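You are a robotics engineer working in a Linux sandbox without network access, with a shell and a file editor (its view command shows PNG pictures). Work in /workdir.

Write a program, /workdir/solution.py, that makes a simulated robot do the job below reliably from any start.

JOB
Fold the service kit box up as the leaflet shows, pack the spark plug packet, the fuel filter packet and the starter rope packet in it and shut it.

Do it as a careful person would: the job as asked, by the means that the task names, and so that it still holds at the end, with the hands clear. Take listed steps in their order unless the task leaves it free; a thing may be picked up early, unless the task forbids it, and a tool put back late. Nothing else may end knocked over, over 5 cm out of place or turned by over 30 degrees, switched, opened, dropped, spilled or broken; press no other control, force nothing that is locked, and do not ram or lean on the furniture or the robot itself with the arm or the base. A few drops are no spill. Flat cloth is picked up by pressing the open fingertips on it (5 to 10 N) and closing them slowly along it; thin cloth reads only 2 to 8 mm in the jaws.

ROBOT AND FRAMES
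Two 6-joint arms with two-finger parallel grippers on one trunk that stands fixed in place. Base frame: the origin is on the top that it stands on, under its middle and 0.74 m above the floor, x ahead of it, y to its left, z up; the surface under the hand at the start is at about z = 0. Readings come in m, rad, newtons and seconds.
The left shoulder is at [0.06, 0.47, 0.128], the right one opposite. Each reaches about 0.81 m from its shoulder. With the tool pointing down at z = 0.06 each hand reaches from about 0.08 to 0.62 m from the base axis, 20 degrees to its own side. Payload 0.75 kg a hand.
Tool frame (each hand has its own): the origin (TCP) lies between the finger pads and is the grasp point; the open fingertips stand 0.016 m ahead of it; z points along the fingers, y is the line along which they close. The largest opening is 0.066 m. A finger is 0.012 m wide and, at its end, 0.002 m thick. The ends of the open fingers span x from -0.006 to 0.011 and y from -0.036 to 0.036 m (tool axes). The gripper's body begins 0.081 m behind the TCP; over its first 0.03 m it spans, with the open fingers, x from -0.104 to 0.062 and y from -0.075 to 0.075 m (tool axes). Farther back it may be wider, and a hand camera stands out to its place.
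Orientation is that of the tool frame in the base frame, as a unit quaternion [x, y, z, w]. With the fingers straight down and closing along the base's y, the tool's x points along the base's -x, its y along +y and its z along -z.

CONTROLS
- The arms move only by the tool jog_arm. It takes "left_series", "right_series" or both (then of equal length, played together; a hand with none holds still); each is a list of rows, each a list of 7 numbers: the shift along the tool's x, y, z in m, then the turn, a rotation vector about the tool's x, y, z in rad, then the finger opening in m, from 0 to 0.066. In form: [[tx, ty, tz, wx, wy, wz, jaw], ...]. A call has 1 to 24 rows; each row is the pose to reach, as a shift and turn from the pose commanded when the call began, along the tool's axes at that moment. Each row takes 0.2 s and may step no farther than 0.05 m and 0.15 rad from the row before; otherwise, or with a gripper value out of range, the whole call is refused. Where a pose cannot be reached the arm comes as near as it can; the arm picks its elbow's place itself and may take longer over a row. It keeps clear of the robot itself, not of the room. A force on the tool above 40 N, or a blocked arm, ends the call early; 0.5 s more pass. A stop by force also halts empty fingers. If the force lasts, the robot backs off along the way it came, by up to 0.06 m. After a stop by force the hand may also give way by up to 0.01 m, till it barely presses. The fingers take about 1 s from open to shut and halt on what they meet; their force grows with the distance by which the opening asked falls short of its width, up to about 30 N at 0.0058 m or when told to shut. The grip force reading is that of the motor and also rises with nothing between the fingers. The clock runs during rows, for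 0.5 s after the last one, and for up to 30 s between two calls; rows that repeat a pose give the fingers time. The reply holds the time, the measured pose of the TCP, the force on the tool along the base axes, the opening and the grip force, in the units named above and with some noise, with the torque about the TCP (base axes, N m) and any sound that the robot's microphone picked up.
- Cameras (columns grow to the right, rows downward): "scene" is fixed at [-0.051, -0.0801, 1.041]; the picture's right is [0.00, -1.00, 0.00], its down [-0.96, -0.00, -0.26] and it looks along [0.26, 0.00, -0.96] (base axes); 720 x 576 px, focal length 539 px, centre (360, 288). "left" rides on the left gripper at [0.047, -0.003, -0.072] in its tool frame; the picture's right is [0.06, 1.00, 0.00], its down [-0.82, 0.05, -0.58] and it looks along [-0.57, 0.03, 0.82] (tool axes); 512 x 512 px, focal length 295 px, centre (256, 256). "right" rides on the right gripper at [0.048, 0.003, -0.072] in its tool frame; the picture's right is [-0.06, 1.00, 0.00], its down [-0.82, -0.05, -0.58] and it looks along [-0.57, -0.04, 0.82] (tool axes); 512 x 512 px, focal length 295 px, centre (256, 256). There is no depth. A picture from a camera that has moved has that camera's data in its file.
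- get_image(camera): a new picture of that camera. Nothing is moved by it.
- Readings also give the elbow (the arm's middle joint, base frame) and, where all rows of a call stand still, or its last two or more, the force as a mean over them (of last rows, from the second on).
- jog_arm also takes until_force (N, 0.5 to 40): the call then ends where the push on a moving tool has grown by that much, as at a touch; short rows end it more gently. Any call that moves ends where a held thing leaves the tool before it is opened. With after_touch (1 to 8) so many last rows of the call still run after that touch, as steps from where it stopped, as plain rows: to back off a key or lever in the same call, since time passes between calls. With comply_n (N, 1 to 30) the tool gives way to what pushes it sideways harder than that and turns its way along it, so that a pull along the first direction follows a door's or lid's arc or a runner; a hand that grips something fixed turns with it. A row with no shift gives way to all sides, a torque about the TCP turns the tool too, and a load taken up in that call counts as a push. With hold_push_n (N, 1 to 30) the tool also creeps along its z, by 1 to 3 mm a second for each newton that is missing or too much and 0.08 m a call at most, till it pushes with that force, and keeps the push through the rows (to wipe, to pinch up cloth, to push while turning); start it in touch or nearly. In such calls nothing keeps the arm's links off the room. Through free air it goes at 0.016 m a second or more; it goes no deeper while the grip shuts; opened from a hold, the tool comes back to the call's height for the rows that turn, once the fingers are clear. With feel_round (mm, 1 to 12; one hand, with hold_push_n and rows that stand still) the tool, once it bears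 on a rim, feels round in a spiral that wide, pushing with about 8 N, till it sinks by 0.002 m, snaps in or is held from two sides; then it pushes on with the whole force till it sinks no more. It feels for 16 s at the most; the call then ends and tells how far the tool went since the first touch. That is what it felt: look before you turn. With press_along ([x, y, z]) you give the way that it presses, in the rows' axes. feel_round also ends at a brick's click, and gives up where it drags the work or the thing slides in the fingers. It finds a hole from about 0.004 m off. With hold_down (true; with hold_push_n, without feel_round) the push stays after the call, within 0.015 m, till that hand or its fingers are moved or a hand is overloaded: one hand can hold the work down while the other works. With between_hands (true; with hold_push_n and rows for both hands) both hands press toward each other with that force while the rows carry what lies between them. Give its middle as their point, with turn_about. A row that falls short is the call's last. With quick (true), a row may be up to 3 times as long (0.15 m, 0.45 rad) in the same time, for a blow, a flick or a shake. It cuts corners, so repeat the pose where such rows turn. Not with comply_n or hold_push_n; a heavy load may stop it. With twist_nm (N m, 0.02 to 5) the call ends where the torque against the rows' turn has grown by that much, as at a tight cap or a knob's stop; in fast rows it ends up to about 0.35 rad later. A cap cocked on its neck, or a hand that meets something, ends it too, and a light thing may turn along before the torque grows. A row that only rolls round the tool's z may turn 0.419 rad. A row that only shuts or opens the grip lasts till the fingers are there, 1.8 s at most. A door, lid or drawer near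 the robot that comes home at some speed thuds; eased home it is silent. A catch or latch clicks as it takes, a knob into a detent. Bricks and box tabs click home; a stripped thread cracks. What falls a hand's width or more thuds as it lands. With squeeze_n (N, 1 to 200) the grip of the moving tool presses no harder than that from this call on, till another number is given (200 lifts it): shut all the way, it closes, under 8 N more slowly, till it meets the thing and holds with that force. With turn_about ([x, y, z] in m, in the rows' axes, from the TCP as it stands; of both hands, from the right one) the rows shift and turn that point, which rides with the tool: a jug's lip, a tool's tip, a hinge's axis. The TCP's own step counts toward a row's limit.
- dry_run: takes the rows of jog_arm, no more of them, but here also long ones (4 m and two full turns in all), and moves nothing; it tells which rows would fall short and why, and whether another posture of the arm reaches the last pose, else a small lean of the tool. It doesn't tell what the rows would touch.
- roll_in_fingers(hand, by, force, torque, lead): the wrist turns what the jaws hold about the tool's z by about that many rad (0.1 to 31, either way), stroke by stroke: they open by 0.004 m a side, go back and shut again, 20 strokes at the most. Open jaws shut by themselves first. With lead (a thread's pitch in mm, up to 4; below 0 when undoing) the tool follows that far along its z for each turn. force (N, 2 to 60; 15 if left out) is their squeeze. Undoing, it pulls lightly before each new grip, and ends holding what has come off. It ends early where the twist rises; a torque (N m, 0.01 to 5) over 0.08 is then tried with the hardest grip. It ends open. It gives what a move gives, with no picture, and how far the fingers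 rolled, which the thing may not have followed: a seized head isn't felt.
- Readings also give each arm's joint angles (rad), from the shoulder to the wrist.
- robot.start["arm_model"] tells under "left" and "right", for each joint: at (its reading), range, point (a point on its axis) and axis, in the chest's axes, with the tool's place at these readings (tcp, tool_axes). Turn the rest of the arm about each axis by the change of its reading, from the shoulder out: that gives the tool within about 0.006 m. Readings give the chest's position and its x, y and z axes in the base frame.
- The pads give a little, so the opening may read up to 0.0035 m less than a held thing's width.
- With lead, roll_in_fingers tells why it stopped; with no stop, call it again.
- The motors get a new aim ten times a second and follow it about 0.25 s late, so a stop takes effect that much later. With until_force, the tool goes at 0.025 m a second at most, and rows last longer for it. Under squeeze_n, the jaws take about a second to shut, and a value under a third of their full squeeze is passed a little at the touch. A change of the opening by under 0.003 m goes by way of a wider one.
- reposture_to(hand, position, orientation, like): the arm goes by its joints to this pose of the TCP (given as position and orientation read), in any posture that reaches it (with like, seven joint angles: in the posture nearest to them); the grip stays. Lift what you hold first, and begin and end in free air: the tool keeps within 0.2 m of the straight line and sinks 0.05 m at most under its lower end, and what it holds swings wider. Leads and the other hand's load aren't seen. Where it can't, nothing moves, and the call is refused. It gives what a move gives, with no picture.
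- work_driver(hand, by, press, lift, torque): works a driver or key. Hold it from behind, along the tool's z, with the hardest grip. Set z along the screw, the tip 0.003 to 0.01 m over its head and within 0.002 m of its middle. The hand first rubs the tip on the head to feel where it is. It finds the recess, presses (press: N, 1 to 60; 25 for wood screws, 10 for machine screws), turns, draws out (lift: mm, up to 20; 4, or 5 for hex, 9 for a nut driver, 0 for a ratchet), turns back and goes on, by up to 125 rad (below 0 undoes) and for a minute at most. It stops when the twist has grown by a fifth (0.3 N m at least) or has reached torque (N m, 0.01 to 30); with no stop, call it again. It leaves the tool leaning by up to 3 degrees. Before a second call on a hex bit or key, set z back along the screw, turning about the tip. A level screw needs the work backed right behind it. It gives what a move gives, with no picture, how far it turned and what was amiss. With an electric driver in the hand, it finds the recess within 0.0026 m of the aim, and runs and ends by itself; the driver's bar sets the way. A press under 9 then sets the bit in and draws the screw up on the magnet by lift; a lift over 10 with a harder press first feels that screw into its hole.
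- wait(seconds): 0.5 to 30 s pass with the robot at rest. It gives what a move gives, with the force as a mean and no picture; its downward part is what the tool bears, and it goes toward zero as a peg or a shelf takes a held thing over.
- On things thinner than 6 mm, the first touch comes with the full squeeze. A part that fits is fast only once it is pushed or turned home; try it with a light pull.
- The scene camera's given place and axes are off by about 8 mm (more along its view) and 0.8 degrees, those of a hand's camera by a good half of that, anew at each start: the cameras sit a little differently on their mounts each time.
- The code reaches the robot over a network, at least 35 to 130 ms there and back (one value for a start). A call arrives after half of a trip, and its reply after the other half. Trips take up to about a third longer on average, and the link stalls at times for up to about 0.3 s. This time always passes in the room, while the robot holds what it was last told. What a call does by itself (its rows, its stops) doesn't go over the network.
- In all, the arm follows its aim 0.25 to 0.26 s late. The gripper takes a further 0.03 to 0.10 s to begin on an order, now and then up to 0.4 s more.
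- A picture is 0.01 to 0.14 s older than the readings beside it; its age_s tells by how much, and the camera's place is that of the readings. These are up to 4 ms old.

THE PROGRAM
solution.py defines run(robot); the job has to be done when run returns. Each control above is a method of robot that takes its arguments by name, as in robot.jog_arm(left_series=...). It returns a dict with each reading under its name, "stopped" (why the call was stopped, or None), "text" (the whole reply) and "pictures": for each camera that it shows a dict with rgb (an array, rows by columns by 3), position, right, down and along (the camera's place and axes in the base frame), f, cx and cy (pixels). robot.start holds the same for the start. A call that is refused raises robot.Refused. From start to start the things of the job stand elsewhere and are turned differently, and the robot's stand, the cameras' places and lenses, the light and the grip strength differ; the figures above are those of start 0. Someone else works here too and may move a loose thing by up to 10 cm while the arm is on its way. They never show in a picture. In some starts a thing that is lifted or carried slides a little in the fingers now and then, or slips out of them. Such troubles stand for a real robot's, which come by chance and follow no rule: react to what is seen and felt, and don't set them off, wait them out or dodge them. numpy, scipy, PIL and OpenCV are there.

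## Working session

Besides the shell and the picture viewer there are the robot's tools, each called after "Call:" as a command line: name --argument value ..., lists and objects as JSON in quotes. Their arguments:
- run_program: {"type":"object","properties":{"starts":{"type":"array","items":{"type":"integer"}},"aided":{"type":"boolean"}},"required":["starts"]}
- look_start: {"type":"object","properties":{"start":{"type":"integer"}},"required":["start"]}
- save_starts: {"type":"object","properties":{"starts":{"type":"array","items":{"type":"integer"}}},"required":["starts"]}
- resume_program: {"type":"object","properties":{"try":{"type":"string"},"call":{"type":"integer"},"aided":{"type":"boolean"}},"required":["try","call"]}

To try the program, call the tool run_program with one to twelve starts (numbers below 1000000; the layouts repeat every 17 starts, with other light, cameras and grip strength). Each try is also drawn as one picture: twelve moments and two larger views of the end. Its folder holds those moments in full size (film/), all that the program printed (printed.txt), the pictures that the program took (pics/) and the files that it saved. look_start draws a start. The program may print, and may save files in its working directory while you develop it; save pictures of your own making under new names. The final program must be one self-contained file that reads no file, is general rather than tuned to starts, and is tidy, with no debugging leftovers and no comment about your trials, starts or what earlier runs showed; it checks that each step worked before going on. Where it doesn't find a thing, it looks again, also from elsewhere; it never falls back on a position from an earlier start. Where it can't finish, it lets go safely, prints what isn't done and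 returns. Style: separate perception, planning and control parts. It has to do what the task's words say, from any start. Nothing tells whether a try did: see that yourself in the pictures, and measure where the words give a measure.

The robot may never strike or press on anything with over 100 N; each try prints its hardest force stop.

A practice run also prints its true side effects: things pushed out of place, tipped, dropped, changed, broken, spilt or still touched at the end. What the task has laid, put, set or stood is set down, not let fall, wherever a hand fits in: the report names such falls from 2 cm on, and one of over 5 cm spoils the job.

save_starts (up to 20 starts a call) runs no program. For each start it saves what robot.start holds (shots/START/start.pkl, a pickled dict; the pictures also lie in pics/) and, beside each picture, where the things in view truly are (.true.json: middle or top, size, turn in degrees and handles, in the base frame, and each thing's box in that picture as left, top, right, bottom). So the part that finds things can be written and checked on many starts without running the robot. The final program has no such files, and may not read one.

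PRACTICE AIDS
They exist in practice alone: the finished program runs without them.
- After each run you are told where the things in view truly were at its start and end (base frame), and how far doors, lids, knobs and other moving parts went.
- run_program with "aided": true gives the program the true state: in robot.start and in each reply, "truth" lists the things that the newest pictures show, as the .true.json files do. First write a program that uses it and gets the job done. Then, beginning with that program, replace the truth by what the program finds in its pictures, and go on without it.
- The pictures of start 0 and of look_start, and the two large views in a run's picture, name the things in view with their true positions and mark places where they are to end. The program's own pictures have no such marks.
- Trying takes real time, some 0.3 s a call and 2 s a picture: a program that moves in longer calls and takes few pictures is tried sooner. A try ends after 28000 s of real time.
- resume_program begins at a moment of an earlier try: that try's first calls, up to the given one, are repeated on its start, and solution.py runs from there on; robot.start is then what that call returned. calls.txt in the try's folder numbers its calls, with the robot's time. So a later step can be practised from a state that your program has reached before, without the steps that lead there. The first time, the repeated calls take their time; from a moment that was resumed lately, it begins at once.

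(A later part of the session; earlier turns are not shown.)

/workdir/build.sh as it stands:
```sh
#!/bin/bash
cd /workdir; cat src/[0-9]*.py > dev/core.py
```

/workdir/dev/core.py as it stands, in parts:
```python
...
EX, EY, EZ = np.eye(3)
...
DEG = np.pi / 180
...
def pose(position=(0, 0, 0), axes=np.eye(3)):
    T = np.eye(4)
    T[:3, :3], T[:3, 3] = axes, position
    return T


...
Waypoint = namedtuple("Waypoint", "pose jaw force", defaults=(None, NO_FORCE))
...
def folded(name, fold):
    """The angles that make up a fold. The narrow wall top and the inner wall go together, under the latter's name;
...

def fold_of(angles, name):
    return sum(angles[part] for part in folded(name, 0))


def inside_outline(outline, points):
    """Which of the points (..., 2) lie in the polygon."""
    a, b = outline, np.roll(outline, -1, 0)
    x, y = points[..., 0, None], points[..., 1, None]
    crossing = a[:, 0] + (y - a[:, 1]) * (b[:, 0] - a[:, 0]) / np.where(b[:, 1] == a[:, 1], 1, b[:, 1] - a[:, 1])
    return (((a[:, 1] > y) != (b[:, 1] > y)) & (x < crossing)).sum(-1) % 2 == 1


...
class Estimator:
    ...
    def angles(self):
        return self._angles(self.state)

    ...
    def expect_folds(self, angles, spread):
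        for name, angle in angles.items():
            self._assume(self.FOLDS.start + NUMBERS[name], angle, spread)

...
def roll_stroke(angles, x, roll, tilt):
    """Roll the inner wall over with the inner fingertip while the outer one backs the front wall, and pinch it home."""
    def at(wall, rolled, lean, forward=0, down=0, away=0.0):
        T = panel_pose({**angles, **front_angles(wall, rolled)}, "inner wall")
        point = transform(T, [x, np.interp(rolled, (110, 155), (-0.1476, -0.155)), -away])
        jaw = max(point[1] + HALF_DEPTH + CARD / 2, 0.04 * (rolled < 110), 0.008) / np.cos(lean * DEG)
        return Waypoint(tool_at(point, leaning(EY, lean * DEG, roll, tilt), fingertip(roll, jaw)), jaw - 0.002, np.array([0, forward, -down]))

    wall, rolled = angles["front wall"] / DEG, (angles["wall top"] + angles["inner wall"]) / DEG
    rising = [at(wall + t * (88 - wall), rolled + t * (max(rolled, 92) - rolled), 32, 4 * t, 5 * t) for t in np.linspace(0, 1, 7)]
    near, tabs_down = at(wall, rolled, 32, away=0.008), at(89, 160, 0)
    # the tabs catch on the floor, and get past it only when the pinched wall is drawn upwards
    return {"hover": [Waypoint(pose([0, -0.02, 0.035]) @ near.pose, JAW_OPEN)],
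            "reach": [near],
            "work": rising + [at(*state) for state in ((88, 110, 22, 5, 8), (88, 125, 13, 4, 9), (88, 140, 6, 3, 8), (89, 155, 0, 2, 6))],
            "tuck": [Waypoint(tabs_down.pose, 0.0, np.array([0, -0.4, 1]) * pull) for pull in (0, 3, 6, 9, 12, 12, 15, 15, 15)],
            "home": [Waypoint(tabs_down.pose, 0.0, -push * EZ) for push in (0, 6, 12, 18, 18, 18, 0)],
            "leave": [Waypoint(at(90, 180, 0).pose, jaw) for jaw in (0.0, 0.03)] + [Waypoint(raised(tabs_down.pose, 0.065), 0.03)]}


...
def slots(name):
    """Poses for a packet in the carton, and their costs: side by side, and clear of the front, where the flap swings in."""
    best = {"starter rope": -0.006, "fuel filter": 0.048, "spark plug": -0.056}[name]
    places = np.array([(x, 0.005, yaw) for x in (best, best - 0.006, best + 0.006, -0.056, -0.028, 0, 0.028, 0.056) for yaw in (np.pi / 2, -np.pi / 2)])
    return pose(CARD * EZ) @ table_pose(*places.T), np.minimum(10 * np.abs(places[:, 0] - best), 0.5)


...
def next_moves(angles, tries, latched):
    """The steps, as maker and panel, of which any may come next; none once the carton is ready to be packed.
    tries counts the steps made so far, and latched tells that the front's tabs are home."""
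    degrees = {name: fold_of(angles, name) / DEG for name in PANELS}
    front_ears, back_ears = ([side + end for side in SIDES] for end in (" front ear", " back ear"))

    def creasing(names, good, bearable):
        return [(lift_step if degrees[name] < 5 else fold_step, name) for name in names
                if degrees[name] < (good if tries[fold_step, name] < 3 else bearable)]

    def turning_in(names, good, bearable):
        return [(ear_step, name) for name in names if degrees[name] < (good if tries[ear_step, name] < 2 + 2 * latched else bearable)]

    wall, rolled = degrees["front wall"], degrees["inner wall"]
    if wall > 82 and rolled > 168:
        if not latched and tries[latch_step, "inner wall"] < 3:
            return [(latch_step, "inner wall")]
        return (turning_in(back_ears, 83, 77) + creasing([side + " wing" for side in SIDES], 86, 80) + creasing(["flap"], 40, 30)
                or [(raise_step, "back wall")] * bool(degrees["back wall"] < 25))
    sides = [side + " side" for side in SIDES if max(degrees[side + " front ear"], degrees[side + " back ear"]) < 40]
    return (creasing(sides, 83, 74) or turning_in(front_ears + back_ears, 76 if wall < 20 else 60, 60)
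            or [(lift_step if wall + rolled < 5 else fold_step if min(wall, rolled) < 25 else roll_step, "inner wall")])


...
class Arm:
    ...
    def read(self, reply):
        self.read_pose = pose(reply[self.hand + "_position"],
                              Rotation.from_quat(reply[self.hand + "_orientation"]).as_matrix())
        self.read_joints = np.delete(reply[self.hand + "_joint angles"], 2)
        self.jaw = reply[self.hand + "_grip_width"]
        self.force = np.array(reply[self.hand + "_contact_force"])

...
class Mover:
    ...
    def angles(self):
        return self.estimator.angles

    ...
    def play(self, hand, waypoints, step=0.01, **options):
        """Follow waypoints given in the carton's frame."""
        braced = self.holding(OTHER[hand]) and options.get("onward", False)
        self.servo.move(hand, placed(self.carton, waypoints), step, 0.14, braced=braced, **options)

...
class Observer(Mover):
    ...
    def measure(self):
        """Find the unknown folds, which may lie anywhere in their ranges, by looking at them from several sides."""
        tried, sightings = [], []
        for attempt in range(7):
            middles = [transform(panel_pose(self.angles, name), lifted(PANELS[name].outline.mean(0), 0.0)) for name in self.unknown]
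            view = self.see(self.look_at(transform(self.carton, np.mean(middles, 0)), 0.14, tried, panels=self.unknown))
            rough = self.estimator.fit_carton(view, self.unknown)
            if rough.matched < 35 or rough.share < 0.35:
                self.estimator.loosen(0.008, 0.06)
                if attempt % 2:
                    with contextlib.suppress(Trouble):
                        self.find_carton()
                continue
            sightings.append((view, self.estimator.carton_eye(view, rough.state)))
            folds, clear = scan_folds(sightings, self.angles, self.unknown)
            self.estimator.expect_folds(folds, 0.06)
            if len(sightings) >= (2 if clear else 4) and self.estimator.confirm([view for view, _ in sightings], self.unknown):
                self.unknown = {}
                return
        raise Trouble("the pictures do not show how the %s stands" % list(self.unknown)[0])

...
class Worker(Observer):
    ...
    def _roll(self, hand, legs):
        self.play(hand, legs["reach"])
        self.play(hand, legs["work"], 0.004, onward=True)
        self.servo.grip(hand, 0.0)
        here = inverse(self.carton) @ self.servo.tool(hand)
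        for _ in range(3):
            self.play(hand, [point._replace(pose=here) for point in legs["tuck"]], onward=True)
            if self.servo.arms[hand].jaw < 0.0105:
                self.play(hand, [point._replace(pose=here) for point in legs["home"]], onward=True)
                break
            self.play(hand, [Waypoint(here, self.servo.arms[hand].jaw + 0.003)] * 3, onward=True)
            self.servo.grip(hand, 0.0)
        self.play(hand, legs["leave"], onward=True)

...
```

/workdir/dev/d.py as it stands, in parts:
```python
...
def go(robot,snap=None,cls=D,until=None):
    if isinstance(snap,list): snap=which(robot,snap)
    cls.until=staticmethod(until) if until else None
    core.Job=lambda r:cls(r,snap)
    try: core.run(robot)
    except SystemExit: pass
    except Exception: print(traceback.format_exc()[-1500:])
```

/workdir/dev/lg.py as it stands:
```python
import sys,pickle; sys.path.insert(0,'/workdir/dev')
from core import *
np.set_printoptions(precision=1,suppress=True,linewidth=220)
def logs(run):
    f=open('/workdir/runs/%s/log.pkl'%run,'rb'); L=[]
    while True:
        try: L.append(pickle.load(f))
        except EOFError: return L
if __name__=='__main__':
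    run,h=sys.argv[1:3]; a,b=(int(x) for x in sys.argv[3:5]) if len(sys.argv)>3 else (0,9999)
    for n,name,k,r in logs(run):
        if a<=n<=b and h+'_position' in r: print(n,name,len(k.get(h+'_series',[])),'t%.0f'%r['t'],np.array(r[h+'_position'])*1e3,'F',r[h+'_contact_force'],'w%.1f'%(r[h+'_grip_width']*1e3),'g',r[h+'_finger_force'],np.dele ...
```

Call:
resume_program --try "065_start0" --call 272 --aided true

```text
start 0: the program ran to its end; ended at 748 s after 58 calls; force stops 1, the hardest at 40 N; side effects: kit box lid is still touched; picture: runs/068_start0/film.png
truly, at the start (base frame, m): service kit box middle [0.088, -0.216, 0.002], turned -149.0 degrees; spark plug packet middle [0.183, 0.001, 0.01], turned -55.0 degrees; service kit box inside top [0.089, -0.217, 0.003], turned -149.0 degrees; fuel filter packet middle [0.273, -0.101, 0.01], turned 14.0 degrees; starter rope packet middle [0.484, 0.134, 0.009], turned -99.0 degrees; service kit box left front ear middle [0.145, -0.078, 0.002], turned to -0.0 degrees (shut 90.0, open 0.0); service kit box left side middle [0.191, -0.153, 0.002], turned to 0.0 degrees (shut 90.0, open 0.0); service kit box lid flap middle [0.214, -0.421, 0.002], turned to 0.0 degrees (shut 90.0, open 0.0); service kit box left lid wing middle [0.269, -0.302, 0.002], turned to 0.0 degrees (shut 90.0, open 0.0); service kit box lid middle [0.174, -0.357, 0.002], turned to -0.0 degrees (shut 90.0, open 0.0); service kit box left back ear middle [0.235, -0.225, 0.002], turned to 0.0 degrees (shut 90.0, open 0.0); box leaflet middle [0.521, -0.185, 0.133], turned -80.0 degrees; service kit box back wall middle [0.133, -0.288, 0.002], turned to -0.0 degrees (shut 90.0, open 0.0); service kit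 box front wall middle [0.044, -0.143, 0.002], turned to -0.0 degrees (shut 90.0, open 0.0); service kit box wall top middle [0.03, -0.12, 0.002], turned to -0.0 degrees (shut 90.0, open 0.0); service kit box inner wall middle [0.016, -0.097, 0.002], turned to -0.0 degrees (shut 90.0, open 0.0)
truly, at the end (base frame, m): service kit box middle [0.294, 0.123, 0.002], turned 148.0 degrees; spark plug packet middle [0.416, 0.439, 0.01], turned -1.0 degrees; service kit box inside top [0.293, 0.122, 0.003], turned 148.0 degrees; fuel filter packet middle [0.327, 0.532, 0.01], turned 0.0 degrees; starter rope packet middle [0.327, 0.44, 0.009], turned 180.0 degrees; service kit box lid middle [0.208, -0.018, 0.001], turned to 1.0 degrees (shut 90.0, open 0.0); service kit box back wall middle [0.249, 0.05, 0.002], turned to -1.4 degrees (shut 90.0, open 0.0); service kit box right back ear middle [0.202, 0.108, 0.026], turned to 83.0 degrees (shut 90.0, open 0.0); service kit box right lid wing middle [0.113, 0.037, 0.002], turned to 0.2 degrees (shut 90.0, open 0.0); service kit box lid flap middle [0.168, -0.082, 0.002], turned to 0.2 degrees (shut 90.0, open 0.0); service kit box left back ear middle [0.322, 0.034, 0.026], turned to 84.2 degrees (shut 90.0, open 0.0); service kit box wall top middle [0.325, 0.173, 0.048], turned to 92.7 degrees (shut 90.0, open 0.0); service kit box left lid wing middle [0.299, -0.077, 0.002], turned to 0.2 degrees (shut 90.0, open 0.0); service kit box front wall middle [0.326, 0.176, 0.025], turned to 89.4 degrees (shut 90.0, open 0.0); service kit box inner wall middle [0.323, 0.17, 0.025], turned to 86.4 degrees (shut 90.0, open 0.0); service kit box right side middle [0.212, 0.174, 0.026], turned to 89.6 degrees (shut 90.0, open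 0.0)
truly, parts that move: service kit box left front ear turns from 90 (shut) to 0 (open) degrees: -0 at the start, -44.7 to 154 on the way, 89.6 at the end; service kit box left side turns from 90 (shut) to 0 (open) degrees: 0 at the start, 0 to 152 on the way, 89.4 at the end; service kit box lid flap turns from 90 (shut) to 0 (open) degrees: 0 at the start, 0 to 0.2 on the way, 0.2 at the end; service kit box left lid wing turns from 90 (shut) to 0 (open) degrees: 0 at the start, 0 to 0.2 on the way, 0.2 at the end; service kit box lid turns from 90 (shut) to 0 (open) degrees: -0 at the start, -0.2 to 1.7 on the way, 1 at the end; service kit box left back ear turns from 90 (shut) to 0 (open) degrees: 0 at the start, -44.7 to 159.9 on the way, 84.2 at the end; service kit box back wall turns from 90 (shut) to 0 (open) degrees: -0 at the start, -2.3 to 3.2 on the way, -1.4 at the end; service kit box front wall turns from 90 (shut) to 0 (open) degrees: -0 at the start, -2.5 to 90.8 on the way, 89.4 at the end
289 t662 c4 FOLD IW @281 l 0.62/0.19 (2) -> FW49 WT55(43) IW-2(13) LS84 LFE82 LBE85 RS86 RFE83 RBE83 e[2. 0. 1.]
   [303] STOP stopped in row 7 (left hand): the held thing left the tool; the commanded pose is now the measured one
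313 t718 c8 ROLL IW @300 l 0.67/0.12 (2) -> FW89 WT99(77) IW80(102) LS88 LFE87(90) RFE87(90) e[2. 1. 1.]
   [325] heard click, click
330 t748 c11 LATCH IW @323 l 0.91/0.00 (2) -> FW92(89) WT99(93) IW79(86) RS90 e[4. 3. 1.]
```

Call:
resume_program --try "065_start4" --call 257 --aided true

```text
start 4: the program ran to its end; ended at 765 s after 66 calls; force stops 0; side effects: kit box is still touched; picture: runs/069_start4/film.png
truly, at the start (base frame, m): service kit box middle [0.214, -0.144, 0.002], turned -38.0 degrees; spark plug packet middle [0.087, 0.098, 0.01], turned 172.0 degrees; service kit box inside top [0.215, -0.143, 0.003], turned -38.0 degrees; fuel filter packet middle [0.237, 0.162, 0.01], turned 120.0 degrees; starter rope packet middle [0.677, 0.152, 0.009], turned 20.0 degrees; service kit box right back ear middle [0.36, -0.153, 0.002], turned to 0.0 degrees (shut 90.0, open 0.0); service kit box right side middle [0.308, -0.219, 0.002], turned to 0.0 degrees (shut 90.0, open 0.0); box leaflet middle [0.549, -0.132, 0.133], turned -105.0 degrees; service kit box right lid wing middle [0.404, -0.081, 0.002], turned to 0.0 degrees (shut 90.0, open 0.0); service kit box lid flap middle [0.363, 0.044, 0.002], turned to 0.0 degrees (shut 90.0, open 0.0); service kit box right front ear middle [0.253, -0.287, 0.002], turned to -0.0 degrees (shut 90.0, open 0.0); service kit box back wall middle [0.267, -0.077, 0.002], turned to -0.0 degrees (shut 90.0, open 0.0); service kit box left lid wing middle [0.232, 0.055, 0.002], turned to 0.0 degrees (shut 90.0, open 0.0); service kit box lid middle [0.316, -0.015, 0.002], turned to -0.0 degrees (shut 90.0, open 0.0); service kit box front wall middle [0.16, -0.211, 0.002], turned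 to -0.0 degrees (shut 90.0, open 0.0); service kit box wall top middle [0.144, -0.232, 0.002], turned to -0.0 degrees (shut 90.0, open 0.0)
truly, at the end (base frame, m): service kit box middle [0.259, -0.102, 0.001], turned 3.0 degrees; spark plug packet middle [0.324, 0.534, 0.01], turned -179.0 degrees; service kit box inside top [0.259, -0.1, 0.003], turned 3.0 degrees; fuel filter packet middle [0.411, 0.443, 0.01], turned 30.0 degrees; starter rope packet middle [0.326, 0.442, 0.009], turned 10.0 degrees; service kit box left back ear middle [0.185, -0.044, 0.025], turned to 82.9 degrees (shut 90.0, open 0.0); service kit box back wall middle [0.254, -0.016, 0.002], turned to 0.1 degrees (shut 90.0, open 0.0); service kit box left side middle [0.162, -0.107, 0.025], turned to 89.5 degrees (shut 90.0, open 0.0); service kit box inner wall middle [0.262, -0.156, 0.025], turned to 86.7 degrees (shut 90.0, open 0.0); service kit box front wall middle [0.262, -0.163, 0.025], turned to 89.4 degrees (shut 90.0, open 0.0); service kit box wall top middle [0.262, -0.16, 0.048], turned to 92.4 degrees (shut 90.0, open 0.0); service kit box right side middle [0.355, -0.096, 0.025], turned to 89.5 degrees (shut 90.0, open 0.0); service kit box lid middle [0.25, 0.063, 0.002], turned to -0.1 degrees (shut 90.0, open 0.0); service kit box left lid wing middle [0.141, 0.06, 0.002], turned to 0.2 degrees (shut 90.0, open 0.0); service kit box right lid wing middle [0.359, 0.072, 0.002], turned to 0.2 degrees (shut 90.0, open 0.0); service kit box lid flap middle [0.246, 0.139, 0.002], turned to 0.2 degrees (shut 90.0, open 0.0)
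truly, parts that move: service kit box right back ear turns from 90 (shut) to 0 (open) degrees: 0 at the start, -32.5 to 160.4 on the way, 82.5 at the end; service kit box right side turns from 90 (shut) to 0 (open) degrees: 0 at the start, 0 to 149.2 on the way, 89.5 at the end; service kit box right lid wing turns from 90 (shut) to 0 (open) degrees: 0 at the start, 0 to 0.2 on the way, 0.2 at the end; service kit box lid flap turns from 90 (shut) to 0 (open) degrees: 0 at the start, 0 to 0.2 on the way, 0.2 at the end; service kit box right front ear turns from 90 (shut) to 0 (open) degrees: -0 at the start, -32.5 to 160.3 on the way, 89.6 at the end; service kit box back wall turns from 90 (shut) to 0 (open) degrees: -0 at the start, -2 to 3 on the way, 0.1 at the end; service kit box left lid wing turns from 90 (shut) to 0 (open) degrees: 0 at the start, 0 to 0.2 on the way, 0.2 at the end; service kit box lid turns from 90 (shut) to 0 (open) degrees: -0 at the start, -0.1 to 1.4 on the way, -0.1 at the end
276 t665 c4 FOLD IW @268 r 0.72/0.02 (2) -> FW49 WT55(51) IW2(8) LS87 LFE84 LBE83 RS79 RFE82 RBE84 e[ 2. -4. -0.]
   [288] STOP stopped in row 24 (right hand): the held thing left the tool; the commanded pose is now the measured one
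   [289] STOP stopped in row 6 (right hand): the held thing left the tool; the commanded pose is now the measured one
304 t731 c13 ROLL IW @286 r 0.71/0.12 (5) -> FW90 WT99(79) IW89(100) RS88 RFE86(90) e[ 2. -4. -0.]
309 t742 c14    look failed left
   [318] heard click, click
323 t764 c17 LATCH IW @316 r 0.91/0.04 (2) -> FW91 WT100(92) IW79(87) e[ 1. -5. -0.]
```

```bash
cd /workdir
cd dev; python an.py 067_start6 307 336 l | cut -c1-170; python an.py 068_start0 301 326 l | grep -v " l0 " | cut -c1-170; python an.py 069_start4 287 319 r | grep -v " r0 " | cut -c1-170
```

```text
307 l4 [  -9. -129.   54.][-16. -90.  77.] F[-5. 10.  0.] box[1. 0. 0.]    
308 l24 [-12. -61.  23.][-14. -26.  31.] F[-6. 16. -9.] box[1. 0. 0.]  WT98 IW28 FW91 LFE93 RS90 RFE93 LS90  
309 l4 [-13. -61.  17.][-14. -38.  17.] F[  5. -10.  -5.] box[1. 0. 0.]  IW57 in row 4 (left hand): the held t 
310 l1 [-14. -60.  17.][-14. -33.  18.] F[-8. 17. -2.] box[ 2.  1. -1.]  IW54 LFE91 RFE90  
311 l2 [-14. -60.  17.][-14. -38.  18.] F[-4. 13. -6.] box[ 2.  2. -1.]  IW63 WT95  
312 l11 [-15. -56.  25.][-15. -48.  25.] F[ 1. -5. 16.] box[ 1.  4. -1.] tilt3 IW106 WT74 BW3 RS89 LS89  
313 l11 [-16. -56.  19.][-16. -47.  19.] F[ 1. -0. -4.] box[ 0.  5. -2.]  IW104 WT76 BW0  
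314 l12 [-15. -66.  83.][-16. -36.  84.] F[-1.  3.  8.] box[ 0.  5. -2.]  WT78 IW101  
315 l0 [-15. -67.  84.][-15. -37.  84.] F[-3.  6.  0.] box[ 0.  5. -2.]    
316 l4 [-46. -85. 146.][-33. -20. 146.] F[-9. 16.  5.] box[ 0.  5. -2.]    
318 l14 [ 33. -59. 149.][-31. -47. 149.] F[  4. -16.  -3.] box[ 1.  5. -1.]    
320 l0 [ 34. -60. 149.][-31. -48. 149.] F[  4. -12.  -2.] box[ 2.  5. -1.]    
321 l22 [-100. -455.  191.][ -88. -390.  191.] F[ 9. -2. -5.] box[ 2.  5. -1.]    
322 l0 [-100. -455.  191.][ -88. -391.  191.] F[ 9. -3. -4.] box[ 2.  5. -1.]    
323 l0 [-100. -456.  191.][ -87. -391.  191.] F[ 7. -3. -5.] box[ 2.  5. -1.]    
326 l0 [ -87. -461.  190.][ -77. -396.  190.] F[ 8. -2. -3.] box[ 3.  2. -0.]    
327 l0 [ -87. -461.  190.][ -77. -396.  190.] F[ 7. -2. -2.] box[ 3.  2. -0.]    
328 l0 [ -87. -461.  190.][ -76. -396.  190.] F[ 6. -1. -2.] box[ 2.  2. -0.]    
329 l0 [ -87. -461.  190.][ -76. -396.  190.] F[ 6. -1. -2.] box[ 3.  2. -0.]    
330 l16 [-40. -88. 111.][-39. -22. 111.] F[-4. 12.  2.] box[ 3.  3. -0.]    
332 l8 [-40. -57.  55.] F[ 1. -3. -6.] box[2. 3. 0.]    
333 l8 [-40. -57.  50.] F[  3. -12. -35.] box[2. 3. 0.]  WT81 IW98  click, click
334 l10 [-41. -76.  99.][-41. -36.  99.] F[-0.  2.  8.] box[2. 3. 0.]    
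335 l8 [ 28. -75. 152.][-24. -33. 152.] F[ 1. -0.  6.] box[2. 3. 0.]    
301 l5 [  -7. -135.   54.][-14. -97.  77.] F[ 3.  2. -6.] box[1. 3. 0.]    
302 l24 [-10. -62.  27.][-16. -24.  45.] F[-8.  2. -4.] box[ 2.  4. -1.]  WT78 IW28 FW91 LFE95 RS88 RFE95 LS88  
303 l7 [-14. -61.  16.][-15. -34.  18.] F[14. -4. -3.] box[ 2.  4. -1.]  IW55 WT97 LFE91 RS90 LS90 RFE92 in row 7 (left hand): the held t 
304 l1 [-15. -61.  17.][-15. -36.  17.] F[-17.   5.  -1.] box[ 2.  4. -1.]  IW57  
305 l2 [-15. -60.  17.][-15. -39.  17.] F[-9.  6. -4.] box[ 1.  4. -1.]  IW64 FW89 WT95 LFE90 RFE90  
306 l11 [-16. -58.  25.][-16. -49.  25.] F[-0. -6. 21.] box[-0.  6. -1.] tilt3 IW108 WT72 BW3 RS89 LS89  
307 l11 [-17. -58.  19.][-17. -50.  19.] F[-5.  2.  0.] box[-1.  6. -2.]  IW105 WT75 BW0  
308 l12 [-16. -67.  85.][-16. -36.  85.] F[-1.  1.  8.] box[-1.  6. -2.]  IW102  
310 l9 [ 30. -70. 152.][-28. -38. 152.] F[15. -4. -4.] box[-1.  6. -2.]  WT77  
312 l14 [-12. -62. 157.][-65. -93. 134.] F[-18.   2.   6.] box[-1.  6. -2.]    
315 l18 [ 229. -299.  191.][ 195. -243.  192.] F[ 8.  3. -6.] box[ 0.  6. -2.]    
322 l13 [  1. -89. 110.][  0. -23. 111.] F[-14.   3.   2.] box[ 1.  3. -1.]    
324 l8 [ -1. -57.  55.] F[ 2. -2. -5.] box[ 1.  2. -1.]    
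325 l8 [ -1. -56.  50.] F[ 11.  -2. -33.] box[ 1.  2. -1.]  WT92 IW87  click, click
326 l10 [ -0. -76. 100.][  0. -36. 100.] F[-2.  0.  9.] box[ 1.  2. -1.]    
287 r4 [ 12. -94.  76.][   5. -132.   53.] F[-2.  0. -6.] box[-2.  5.  0.]    
288 r24 [ 13. -25.  37.][  9. -63.  25.] F[-6. -6. -2.] box[-2.  5.  0.]  WT98 IW19 FW91 RFE93 LS91 LFE93 RS91 in row 24 (right hand): the held 
289 r6 [ 14. -35.  22.][ 14. -62.  21.] F[ -9. -11.  -1.] box[-2.  5.  1.]  IW51 in row 6 (right hand): the held  
290 r1 [ 13. -34.  21.][ 13. -61.  20.] F[ 7.  7. -4.] box[-2.  6.  1.]  RFE91 LFE91  
291 r2 [ 14. -39.  20.][ 14. -60.  20.] F[ 5.  7. -8.] box[-2.  7.  1.]  IW60  
292 r11 [ 15. -48.  29.][ 15. -58.  29.] F[ 0. -3. 17.] box[-2.  8.  1.] tilt3 IW108 WT70 BW3 RS88  
293 r11 [ 16. -49.  23.][ 16. -58.  23.] F[ 2.  5. -1.] box[-1.  9.  2.]  WT73 BW0  
294 r12 [ 13. -37.  83.][ 12. -67.  82.] F[1. 0. 8.] box[-1.  9.  2.]  WT78 IW101  
296 r3 [ 40. -27. 148.][ 38. -92. 147.] F[11.  9.  6.] box[-1.  9.  2.]    
298 r14 [ 33. -54. 154.][-33. -54. 154.] F[ -9. -11.  -4.] box[0. 9. 2.]    
300 r24 [-96. -23. 107.][-97. -88. 107.] F[ 1. -2. -5.] box[0. 9. 2.]    
302 r24 [-59. -75. 152.][  5. -64. 158.] F[ 5. 10.  3.] box[0. 9. 2.]    
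303 r4 [-26. -77. 153.][ 31. -45. 153.] F[7. 9. 4.] box[0. 9. 2.]    
306 r16 [ -14. -327.  191.][ -15. -392.  191.] F[-9.  0. -5.] box[0. 9. 2.]    
315 r13 [ 39. -23. 111.][ 39. -89. 111.] F[8. 9. 2.] box[-1.  5.  0.]    
317 r8 [ 39. -56.  55.] F[-1. -2. -5.] box[-1.  5.  0.]    
318 r8 [ 38. -56.  50.] F[ -7. -11. -32.] box[-1.  5.  0.]  WT92 IW87  click, click
319 r10 [ 39. -37. 100.][ 39. -77. 101.] F[1. 0. 8.] box[-1.  5.  0.]    
```

```bash
cd /workdir && cat > dev/ed.py <<'EOF'
G,P,T,S,L,V,J=('/workdir/src/%s.py'%n for n in ('10_geometry','20_perception','25_things','30_strokes','40_planner','50_servo','60_job'))
def sub(path, old, new, count=1):
    s=open(path).read(); assert s.count(old)>=1, (path, old[:70]); open(path,'w').write(s.replace(old,new,count))
def between(path, a, b, new):
    s=open(path).read(); i=s.index(a); j=s.index(b,i+1); open(path,'w').write(s[:i]+new+s[j:])
EOF
python - <<'EOF'
import sys; sys.path.insert(0,'dev')
from ed import *
sub(S,'''
            "home": [Waypoint(tabs_down.pose, 0.0, -push * EZ) for push in (0, 6, 12, 18, 18, 18, 0)],''','')
sub(J,'''                self.play(hand, [point._replace(pose=here) for point in legs["home"]], onward=True)
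''','')
sub(G,'''def fold_of(angles, name):
    return sum(angles[part] for part in folded(name, 0))
''','''def fold_of(angles, name):
    return sum(angles[part] for part in folded(name, 0))


ROLLED = {"front wall": 89.5 * DEG, "wall top": 86 * DEG, "inner wall": 93 * DEG}


def is_rolled(angles):
    """Whether the front stands as it only does with its tabs in their slots."""
    return angles["front wall"] > 80 * DEG and fold_of(angles, "inner wall") > 155 * DEG
''')
sub(J,'''            self.estimator.expect_folds(folds, 0.06)
            if len(s''','''            self.estimator.expect_folds(folds, 0.06)
            if "inner wall" in folds and is_rolled(folds):
                self.estimator.expect_folds(ROLLED, 0.015)
            if len(s''')
sub(S,"    if wall > 82 and rolled > 168:\n","    if is_rolled(angles):\n")
EOF
./build.sh; cat > solution.py <<'EOF'
import sys; sys.path.insert(0,'/workdir/dev')
from d import *
def run(robot): go(robot,[('065_start6',69),('065_start6',415),('065_start6',557)],until=lambda s:(s.r.n<400 and min(s.angles['left side'],s.angles['right side'])>83*DEG) or s.tries[shut_step,'lid']>=2)
EOF
```

```text
(no output)
```

Call:
resume_program --try "065_start6" --call 69 --aided true

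```text
start 6: the program ran to its end; ended at 372 s after 93 calls; force stops 1, the hardest at 40 N; side effects: kit box is still touched; picture: runs/070_start6/film.png
truly, at the start (base frame, m): service kit box middle [0.194, -0.173, 0.002], turned 145.0 degrees; spark plug packet middle [0.295, 0.129, 0.01], turned -70.0 degrees; service kit box inside top [0.193, -0.174, 0.003], turned 145.0 degrees; fuel filter packet middle [0.094, 0.074, 0.01], turned -139.0 degrees; starter rope packet middle [0.344, 0.038, 0.009], turned -102.0 degrees; service kit box left front ear middle [0.343, -0.171, 0.002], turned to -0.0 degrees (shut 90.0, open 0.0); service kit box left side middle [0.292, -0.242, 0.002], turned to 0.0 degrees (shut 90.0, open 0.0); service kit box front wall middle [0.243, -0.103, 0.002], turned to -0.0 degrees (shut 90.0, open 0.0); service kit box wall top middle [0.259, -0.081, 0.002], turned to -0.0 degrees (shut 90.0, open 0.0); service kit box inner wall middle [0.274, -0.06, 0.002], turned to -0.0 degrees (shut 90.0, open 0.0); service kit box left back ear middle [0.243, -0.311, 0.002], turned to 0.0 degrees (shut 90.0, open 0.0); service kit box back wall middle [0.145, -0.242, 0.002], turned to -0.0 degrees (shut 90.0, open 0.0); box leaflet middle [0.571, -0.111, 0.133], turned -82.0 degrees; service kit box right front ear middle [0.146, -0.032, 0.002], turned to -0.0 degrees (shut 90.0, open 0.0); service kit box right side middle [0.096, -0.103, 0.002], turned to 0.0 degrees (shut 90.0, open 0.0); service kit box left lid wing middle [0.186, -0.373, 0.002], turned to 0.0 degrees (shut 90.0, open 0.0)
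truly, at the end (base frame, m): service kit box middle [0.194, -0.166, 0.002], turned 148.0 degrees; spark plug packet middle [0.319, 0.526, 0.01], turned -119.0 degrees; service kit box inside top [0.193, -0.168, 0.003], turned 148.0 degrees; fuel filter packet middle [0.409, 0.444, 0.01], turned 179.0 degrees; starter rope packet middle [0.321, 0.441, 0.009], turned 180.0 degrees; service kit box front wall middle [0.239, -0.094, 0.002], turned to 0.1 degrees (shut 90.0, open 0.0); service kit box wall top middle [0.254, -0.071, 0.002], turned to -0.1 degrees (shut 90.0, open 0.0); service kit box inner wall middle [0.268, -0.049, 0.002], turned to -0.1 degrees (shut 90.0, open 0.0); service kit box left side middle [0.278, -0.218, 0.025], turned to 85.0 degrees (shut 90.0, open 0.0); service kit box left front ear middle [0.333, -0.152, 0.024], turned to -23.1 degrees (shut 90.0, open 0.0); service kit box right side middle [0.111, -0.114, 0.025], turned to 86.5 degrees (shut 90.0, open 0.0); service kit box right front ear middle [0.14, -0.036, 0.024], turned to -36.8 degrees (shut 90.0, open 0.0); service kit box back wall middle [0.149, -0.238, 0.002], turned to 0.1 degrees (shut 90.0, open 0.0); service kit box left back ear middle [0.243, -0.294, 0.024], turned to -23.1 degrees (shut 90.0, open 0.0); service kit box right back ear middle [0.056, -0.174, 0.024], turned to -34.9 degrees (shut 90.0, open 0.0); service kit box lid middle [0.107, -0.306, 0.002], turned to -0.1 degrees (shut 90.0, open 0.0)
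truly, parts that move: service kit box left front ear turns from 90 (shut) to 0 (open) degrees: -0 at the start, -51.5 to -0 on the way, -23.1 at the end; service kit box left side turns from 90 (shut) to 0 (open) degrees: 0 at the start, 0 to 152.2 on the way, 85 at the end; service kit box front wall turns from 90 (shut) to 0 (open) degrees: -0 at the start, -0 to 0.4 on the way, 0.1 at the end; service kit box wall top turns from 90 (shut) to 0 (open) degrees: -0 at the start, -0.1 to -0 on the way, -0.1 at the end; service kit box inner wall turns from 90 (shut) to 0 (open) degrees: -0 at the start, -0.1 to -0 on the way, -0.1 at the end; service kit box left back ear turns from 90 (shut) to 0 (open) degrees: 0 at the start, -51.5 to 0 on the way, -23.1 at the end; service kit box back wall turns from 90 (shut) to 0 (open) degrees: -0 at the start, -0 to 0.3 on the way, 0.1 at the end; service kit box right front ear turns from 90 (shut) to 0 (open) degrees: -0 at the start, -75.5 to 0.4 on the way, -36.8 at the end
85 t185 c4 LIFT LS @77 r 0.91/0.03 (2) -> LS7 e[-1. -1. -1.]
   [90] STOP stopped in row 9 (right hand): the force on the tool passed its limit at 40 N (the readings are from after the
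Trying again, as the arm stopped in row 9 (right hand): the force on the tool passed its limit at 40 N (the readings are from after the stop); the commanded pose is now the measured one.
99 t215 c9 FOLD LS @87 r 1.04/0.00 (2) -> LS84 LFE-23 LBE-23 e[-1. -1. -0.]
104 t230 c10    look failed left
121 t265 c12 LIFT RS @112 r 0.74/0.13 (2) ->  e[ 0. -0. -0.]
132 t292 c14 LIFT RS @124 r 0.84/0.13 (2) -> RS3 e[ 0. -1.  0.]
143 t320 c16 LIFT RS @135 r 1.12/0.13 (2) -> RS27 e[ 2. -1.  0.]
162 t372 c20 FOLD RS @153 r 0.78/0.13 (2) -> RS87 RFE-37 RBE-35 e[ 1. -1. -0.]
```

Call:
resume_program --try "065_start6" --call 415 --aided true

```text
start 6: the program ran to its end; ended at 1260 s after 133 calls; force stops 1, the hardest at 40 N; side effects: none; picture: runs/071_start6/film.png
truly, at the start (base frame, m): service kit box middle [0.194, -0.173, 0.002], turned 145.0 degrees; spark plug packet middle [0.295, 0.129, 0.01], turned -70.0 degrees; service kit box inside top [0.193, -0.174, 0.003], turned 145.0 degrees; fuel filter packet middle [0.094, 0.074, 0.01], turned -139.0 degrees; starter rope packet middle [0.344, 0.038, 0.009], turned -102.0 degrees; service kit box left front ear middle [0.343, -0.171, 0.002], turned to -0.0 degrees (shut 90.0, open 0.0); service kit box left side middle [0.292, -0.242, 0.002], turned to 0.0 degrees (shut 90.0, open 0.0); service kit box front wall middle [0.243, -0.103, 0.002], turned to -0.0 degrees (shut 90.0, open 0.0); service kit box wall top middle [0.259, -0.081, 0.002], turned to -0.0 degrees (shut 90.0, open 0.0); service kit box inner wall middle [0.274, -0.06, 0.002], turned to -0.0 degrees (shut 90.0, open 0.0); service kit box left back ear middle [0.243, -0.311, 0.002], turned to 0.0 degrees (shut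 90.0, open 0.0); service kit box back wall middle [0.145, -0.242, 0.002], turned to -0.0 degrees (shut 90.0, open 0.0); box leaflet middle [0.571, -0.111, 0.133], turned -82.0 degrees; service kit box right front ear middle [0.146, -0.032, 0.002], turned to -0.0 degrees (shut 90.0, open 0.0); service kit box right side middle [0.096, -0.103, 0.002], turned to 0.0 degrees (shut 90.0, open 0.0); service kit box left lid wing middle [0.186, -0.373, 0.002], turned to 0.0 degrees (shut 90.0, open 0.0)
truly, at the end (base frame, m): service kit box middle [0.14, 0.088, 0.002], turned -67.0 degrees; spark plug packet middle [0.319, 0.526, 0.01], turned -119.0 degrees; service kit box inside top [0.141, 0.088, 0.003], turned -67.0 degrees; fuel filter packet middle [0.409, 0.444, 0.01], turned 179.0 degrees; starter rope packet middle [0.321, 0.441, 0.009], turned 180.0 degrees; yellow spray tip middle [0.22, 0.43, 0.008], turned -95.0 degrees; red spray tip middle [0.18, 0.35, 0.008], turned -83.0 degrees; service kit box left lid wing middle [0.257, 0.239, 0.019], turned to 90.4 degrees (shut 90.0, open 0.0); service kit box left back ear middle [0.167, 0.176, 0.025], turned to 85.2 degrees (shut 90.0, open 0.0); service kit box lid flap middle [0.361, 0.183, 0.002], turned to 0.4 degrees (shut 90.0, open 0.0); service kit box left side middle [0.101, 0.177, 0.025], turned to 89.2 degrees (shut 90.0, open 0.0); service kit box lid middle [0.291, 0.153, 0.002], turned to 0.0 degrees (shut 90.0, open 0.0); service kit box back wall middle [0.218, 0.122, 0.002], turned to -0.0 degrees (shut 90.0, open 0.0); service kit box right lid wing middle [0.33, 0.07, 0.019], turned to 90.8 degrees (shut 90.0, open 0.0)
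truly, parts that move: service kit box left front ear turns from 90 (shut) to 0 (open) degrees: -0 at the start, -0 to 98.5 on the way, 89.6 at the end; service kit box left side turns from 90 (shut) to 0 (open) degrees: 0 at the start, 0 to 90.5 on the way, 89.2 at the end; service kit box front wall turns from 90 (shut) to 0 (open) degrees: -0 at the start, -0 to 91.1 on the way, 89.4 at the end; service kit box wall top turns from 90 (shut) to 0 (open) degrees: -0 at the start, -0 to 97.5 on the way, 87 at the end; service kit box inner wall turns from 90 (shut) to 0 (open) degrees: -0 at the start, -0 to 110.6 on the way, 92.1 at the end; service kit box left back ear turns from 90 (shut) to 0 (open) degrees: 0 at the start, 0 to 85.6 on the way, 85.2 at the end; service kit box back wall turns from 90 (shut) to 0 (open) degrees: -0 at the start, -0.3 to 2.7 on the way, -0 at the end; service kit box right front ear turns from 90 (shut) to 0 (open) degrees: -0 at the start, -0 to 100.6 on the way, 89.6 at the end
432 t983 c3 LIFT flap @424 r 0.43/0.15 (2) -> FW89 WT89 IW91 LS89 LFE83(90) LBE87 LW89 RS89 RFE84(~90) RBE84 RW92 e[ 1. -2.  0.]
442 t1006 c5 LIFT flap @434 r 0.54/0.15 (2) -> LFE83(90) e[ 1. -2.  0.]
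452 t1029 c7 LIFT flap @444 r 0.51/0.29 (2) ->  e[ 1. -0. -0.]
462 t1053 c9 LIFT flap @454 r 0.54/0.15 (2) ->  e[ 1. -1. -0.]
472 t1076 c10 LIFT flap @464 r 0.56/0.29 (2) ->  e[ 1. -1. -1.]
482 t1099 c12 LIFT flap @474 r 0.66/0.29 (2) ->  e[ 1. -1. -0.]
492 t1124 c15 LIFT flap @484 r 0.64/0.29 (2) ->  e[ 0. -1. -1.]
493 t1127 c22 SLIDE [ 178.   65. -160.] -> [140. 100. -70.]
501 t1154 c23    drag l pinch [ 150.  122. -122.]
508 t1165 c24    drag l pinch [141. 120. -80.]
516 t1180 c25    drag l pinch [140. 101. -70.]
535 t1226 c28 PINCH RBE @526 r 0.74/0.10 (2) -> RFE80(90) RBE84 e[ 2. -1. -0.]
Giving up, as flap has been tried too often.
Not done: folding the box up, packing the starter rope packet, packing the fuel filter packet, packing the spark plug packet, shutting the box.
```

```bash
cd /workdir/dev; python an.py 071_start6 424 490 | grep " | \|r4 " | cut -c1-190; python an.py 070_start6 76 140 | grep " | \|r4 " | cut -c1-190; cat x1.py; cat ../runs/066*/printed.txt | cut -c1-200 | head -60
```

```text
425 r4 [-47. 235.  16.][-44. 270.   8.] F[ 2.  0. -5.] box[1. 0. 0.]    
426 l11 [-34. 172.   4.] F[  1.   1. -21.] | r11 [-54. 218.  12.][-51. 256.   3.] F[ -5. -26.  -5.] box[ 6. -4.  1.]    
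427 l20 [-33. 174.   4.] F[  3.   4. -16.] | r20 [-42. 189.  40.][-40. 223.  30.] F[-2. -2.  8.] box[ 7. -2.  1.]    
428 l8 [-33. 173.   3.] F[  4. -22. -20.] | r8 [-48. 222.  78.][-45. 256.  69.] F[-1.  1.  9.] box[ 8. -4.  1.]    
435 r4 [-48. 234.  17.][-45. 268.   8.] F[ 2.  0. -5.] box[ 1. -2. -0.]    
436 l11 [-35. 175.   3.] F[ -1.  16. -20.] | r11 [-53. 216.  12.][-49. 253.   3.] F[ -7. -26.  -5.] box[ 4. -7.  1.]    
437 l20 [-34. 177.   3.] F[  1.   7. -18.] | r20 [-44. 187.  41.][-41. 221.  31.] F[-4. -2.  7.] box[ 5. -6.  2.]    
438 l8 [-34. 177.   3.] F[  1. -20. -21.] | r8 [-49. 219.  78.][-46. 254.  69.] F[-1. -1.  8.] box[ 5. -6.  1.]    
445 r4 [-50. 233.  16.][-45. 268.   9.] F[ 2.  1. -5.] box[ 1. -2. -0.]    
446 l11 [-35. 181.   4.] F[ -1.  21. -19.] | r11 [-55. 217.  12.][-49. 254.   4.] F[ -7. -25.  -7.] box[ 5. -7.  2.]    
447 l20 [-34. 184.   3.] F[  1.  14. -17.] | r20 [-45. 185.  38.][-40. 219.  29.] F[-1. -2.  7.] box[ 7. -5.  2.]    
448 l8 [-34. 183.   3.] F[  1.  -7. -20.] | r8 [-49. 220.  79.][-44. 255.  70.] F[-1.  0.  8.] box[ 8. -7.  2.]    
455 r4 [-47. 234.  16.][-45. 268.   7.] F[ 2.  1. -5.] box[ 1. -2.  0.]    
456 l11 [-35. 188.   4.] F[ -1.  25. -21.] | r11 [-54. 218.  12.][-51. 256.   3.] F[-10. -28.  -5.] box[ 4. -4.  1.]    
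457 l20 [-35. 192.   3.] F[  0.  -3. -19.] | r20 [-43. 188.  40.][-40. 222.  30.] F[-4. -4.  8.] box[ 8. -3.  2.]    
458 l8 [-35. 191.   3.] F[  1.  -8. -20.] | r8 [-50. 220.  79.][-47. 254.  70.] F[-1.  0.  8.] box[ 9. -5.  2.]    
465 r4 [-50. 233.  16.][-46. 268.   9.] F[ 3.  1. -5.] box[ 1. -1.  0.]    
466 l11 [-36. 196.   3.] F[ -0.  20. -19.] | r11 [-55. 215.  12.][-50. 252.   4.] F[ -8. -25.  -5.] box[ 8. -7.  2.]  flap2  
467 l20 [-36. 198.   4.] F[ -2.  -5. -20.] | r20 [-46. 184.  39.][-41. 218.  30.] F[1. 0. 6.] box[ 8. -6.  2.]    
468 l8 [-36. 197.   3.] F[ -0. -21. -21.] | r8 [-50. 220.  78.][-45. 255.  70.] F[-1.  1.  8.] box[ 8. -7.  2.]    
475 r4 [-50. 234.  17.][-45. 268.  10.] F[ 3. -0. -5.] box[ 0. -2.  1.]    
476 l11 [-36. 202.   4.] F[  1.  29. -20.] | r11 [-55. 216.  12.][-49. 253.   4.] F[-10. -27.  -6.] box[ 5. -6.  2.]    
477 l20 [-36. 206.   3.] F[ -3. -11. -20.] | r20 [-45. 182.  38.][-41. 216.  29.] F[-4. -2.  6.] box[ 6. -4.  2.]    
478 l8 [-36. 204.   3.] F[ -3. -27. -19.] | r8 [-49. 218.  78.][-44. 253.  70.] F[-1.  0.  7.] box[ 7. -6.  2.]    
485 r4 [-50. 234.  17.][-45. 269.  10.] F[ 3.  0. -4.] box[-0. -2.  0.]    
486 l11 [-37. 210.   4.] F[ -2.  14. -19.] | r11 [-55. 216.  13.][-50. 254.   4.] F[ -8. -23.  -4.] box[ 4. -7.  1.]    
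487 l20 [-36. 213.   4.] F[  1.  17. -16.] | r20 [-45. 181.  37.][-40. 216.  27.] F[-2. -1.  6.] box[ 4. -5.  2.]    
488 l8 [-37. 211.   3.] F[ -2. -19. -20.] | r8 [-50. 219.  80.][-45. 254.  71.] F[-0. -0.  8.] box[ 5. -6.  2.]    
78 r4 [-116.  -29.   17.][-152.  -29.    8.] F[ 2.  2. -5.] box[-0. -1.  0.]    
79 l10 [ 45. -36.   3.] F[ -8.  -5. -21.] | r10 [-106.  -30.   11.][-143.  -30.    1.] F[ 20.  13. -10.] box[-0. -1.  0.]    
80 l17 [ 45. -36.   3.] F[ -5.  -5. -21.] | r17 [-78. -29.  36.][-113.  -29.   26.] F[2. 6. 6.] box[-0. -1.  0.]  LS7  
81 l6 [ 45. -36.   3.] F[ 14. -16. -25.] | r6 [-109.  -32.   73.][-144.  -32.   64.] F[ 0.  1. 10.] box[-0. -1.  0.]    
89 l24 [ 46. -37.   3.] F[ -9.   3. -17.] | r24 [-41.   1.  41.][-66.   1.  25.] F[ 10.  -1. -22.] box[ 1. -2. -0.]  LS144 LFE-17 LBE-17  
90 l9 [ 47. -37.   3.] F[-2.  1. -2.] | r9 [-37.   1.  38.][-63.   1.  21.] F[-1. -4. -3.] box[ 1. -2. -0.]  LS152 LFE-52 LBE-52 in row 9 (right hand): the force 
92 r4 [-48.  -2.  78.][-86.  -2.  53.] F[-1. -1.  9.] box[ 2. -1. -0.]  LS87 LFE-23 LBE-23  
113 r4 [153.  30.   8.][118.  32.  16.] F[-3.  1. -6.] box[ 1. -3.  0.]    
114 l10 [-9.  1.  6.] F[ 28. -12. -21.] | r10 [143.  30.   3.][105.  32.  13.] F[-30.   7. -10.] box[ 0. -3.  0.]    
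115 l17 [-5.  0.  6.] F[  8.   1. -21.] | r17 [108.  33.  22.][74. 37. 32.] F[-8.  9.  6.] box[ 1. -3.  1.]    
116 l7 [-5.  1.  6.] F[  2.   0. -25.] | r7 [146.  26.  66.][112.  29.  75.] F[1. 1. 9.] box[ 1. -3.  1.]    
125 r4 [115.  34.  15.][150.  31.   7.] F[-2. -0. -6.] box[0. 0. 0.]    
126 l10 [-6.  3.  6.] F[ 21.  -6. -23.] | r10 [104.  36.  13.][142.  33.   3.] F[-27.   4. -12.] box[-0. -1.  1.]    
127 l17 [-5.  3.  6.] F[  9.   1. -22.] | r17 [73. 41. 31.][107.  37.  21.] F[-8.  9.  5.] box[-1. -1.  1.]  RS3  
128 l7 [-5.  3.  6.] F[  2.   0. -25.] | r7 [111.  33.  74.][146.  30.  66.] F[-0.  0. 10.] box[-0. -1.  1.]    
136 r4 [152.  30.   7.][118.  33.  15.] F[-2.  1. -6.] box[ 1. -1. -0.]    
137 l10 [-4.  3.  6.] F[ 22.  -9. -25.] | r10 [143.  30.   3.][105.  33.  12.] F[-28.   6.  -9.] box[ 1. -1. -0.]    
138 l17 [-4.  2.  6.] F[  2.   6. -20.] | r17 [111.  35.  23.][76. 38. 34.] F[-10.   8.   5.] box[-1. -1.  1.]  RS61  
139 l7 [-4.  2.  6.] F[  5.  -1. -29.] | r7 [145.  27.  66.][110.  30.  75.] F[1. 0. 9.] box[-1. -1.  1.]  RS28  
from d import *
def tipinfo(s,hand):
    L=inverse(s.carton)@s.servo.tool(hand); w=s.servo.arms[hand].jaw
    tips=[transform(L,fingertip(k,w))*1e3 for k in (1,-1)]
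    return tips, -s.carton[:3,:3].T@s.servo.arms[hand].force
class X(D):
    def _lift(s,hand,legs):
        def rep(tag):
            tips,F=tipinfo(s,hand); t=max(tips,key=lambda p:p[1]); T=s.r.truth
            print('   ',tag,'tip y%.1f z%.1f'%(t[1],t[2]),'F',F,'flap%.1f lid%.1f'%(T['flap']['now'],T['lid']['now']),s.err())
        s.play(hand, legs["hover"] + legs["reach"][:1])
        s.play(hand, legs["reach"][1:3], 0.003, onward=True); rep('down')
        s.play(hand, legs["reach"][3:], 0.003, onward=True); rep('push')
        w=legs['work']
        for i in range(0,8):
            s.play(hand, w[i:i+1], onward=True); rep('w%d'%i)
            if i>3 and s.r.truth['flap']['now']<2: break
        else:
            s.play(hand, w[8:], onward=True); rep('end')
        s.play(hand, legs["leave"], onward=True)
    def work(s):
        for k in range(3):
            s.next_step()
            if s.angles['flap']>5*DEG: break
    def clear_away(s): pass
    down tip y265.6 z2.5 F [ 10.   2. -17.] flap0.1 lid0.1 e[ 1. -1. -0.]
    push tip y257.9 z2.7 F [ -9. -25.  -8.] flap0.2 lid0.1 e[ 2. -3. -0.]
    w0 tip y258.1 z2.9 F [ -2. -21.   8.] flap0.5 lid0.1 e[ 2. -3. -0.]
    w1 tip y258.0 z3.7 F [ -2. -21.   8.] flap1.3 lid0.1 e[ 2. -3. -0.]
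    w2 tip y258.1 z4.1 F [  2. -18.   6.] flap1.6 lid0.1 e[ 2. -3. -0.]
    w3 tip y258.1 z5.0 F [  1. -19.   9.] flap2.9 lid0.1 e[ 2. -3. -0.]
    w4 tip y258.0 z6.1 F [  0. -22.   9.] flap4.7 lid0.1 e[ 2. -3. -0.]
    w5 tip y257.6 z8.8 F [ -1. -23.   8.] flap8.6 lid0.1 e[ 2. -3. -0.]
    w6 tip y256.5 z12.3 F [ -1. -22.   9.] flap13.6 lid0.1 e[ 3. -3. -0.]
    w7 tip y231.1 z21.2 F [ 1. -0.  7.] flap0.1 lid0.1 e[ 2. -1. -0.]
448 t1003 c3 LIFT flap @434 r 0.65/0.15 -> FW89 WT89 IW91 LS89 LFE83(90) LBE86 LW89 RS89 RFE84(~90) RBE84 RW92 e[-0. -1. -0.]
    down tip y264.9 z3.8 F [  6.   1. -13.] flap0.2 lid0.1 e[ 2. -3. -0.]
    push tip y257.9 z3.9 F [ -8. -23. -10.] flap0.1 lid0.1 e[ 2. -3. -0.]
    w0 tip y257.9 z4.7 F [ -2. -19.   7.] flap0.6 lid0.1 e[ 2. -3. -0.]
    w1 tip y257.6 z5.2 F [ -2. -20.   7.] flap1.6 lid0.1 e[ 2. -3. -0.]
    w2 tip y257.5 z5.5 F [  9. -16.   8.] flap2.1 lid0.1 e[ 2. -3. -0.]
    w3 tip y257.5 z6.6 F [  5. -17.   8.] flap3.7 lid0.1 e[ 2. -3. -1.]
    w4 tip y257.2 z8.9 F [  3. -18.   8.] flap6.8 lid0.1 e[ 2. -3. -1.]
    w5 tip y257.0 z10.2 F [ -1. -19.   9.] flap8.9 lid0.1 e[ 2. -3. -1.]
    w6 tip y256.6 z12.8 F [ -2. -21.   8.] flap12.9 lid0.1 e[ 2. -3. -1.]
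    w7 tip y256.3 z14.1 F [ -1. -21.   8.] flap14.8 lid0.1 e[ 2. -3. -1.]
    end tip y224.2 z30.1 F [-1. -2.  7.] flap1.8 lid0.1 e[ 2. -1. -0.]
465 t1024 c4 LIFT flap @450 r 0.60/0.29 -> FW89 WT89 IW91 flap3 LS89 LFE83(90) LBE86 LW89 RS89 RFE84(~90) RBE84 RW92 e[ 0. -1.  0.]
    down tip y264.9 z2.5 F [  6.   2. -13.] flap1.9 lid0.0 e[ 2. -1. -1.]
    push tip y258.4 z2.6 F [ -6. -23.  -7.] flap2.0 lid0.0 e[ 2. -2. -1.]
    w0 tip y258.4 z3.1 F [ -0. -20.   8.] flap2.8 lid0.0 e[ 2. -2. -1.]
    w1 tip y258.3 z4.7 F [ -0. -18.   7.] flap5.1 lid0.0 e[ 2. -2. -1.]
    w2 tip y258.2 z5.0 F [  7. -16.   5.] flap5.6 lid0.0 e[ 2. -2. -1.]
    w3 tip y258.1 z5.5 F [  4. -18.   6.] flap6.5 lid0.0 e[ 2. -2. -1.]
    w4 tip y257.7 z7.1 F [  1. -19.   8.] flap8.8 lid0.0 e[ 2. -2. -1.]
    w5 tip y257.1 z9.5 F [ -2. -21.   8.] flap12.2 lid0.1 e[ 3. -2. -1.]
    w6 tip y256.4 z12.7 F [ -1. -21.   9.] flap17.4 lid0.1 e[ 3. -2. -1.]
    w7 tip y256.0 z14.7 F [ -3. -23.   7.] flap20.4 lid0.1 e[ 3. -3. -1.]
    end tip y231.0 z29.5 F [ 1. -5.  9.] flap72.7 lid0.1 e[ 3. -2. -1.]
482 t1045 c5 LIFT flap @467 r 0.68/0.15 -> FW89 WT89 IW91 flap34 LS89 LFE83(90) LBE86 LW89 RS89 RFE84(~90) RBE84 RW92 e[ 1. -1. -1.]
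Not done: folding the box up, packing the starter rope packet, packing the fuel filter packet, packing the spark plug packet, shutting the box.
```

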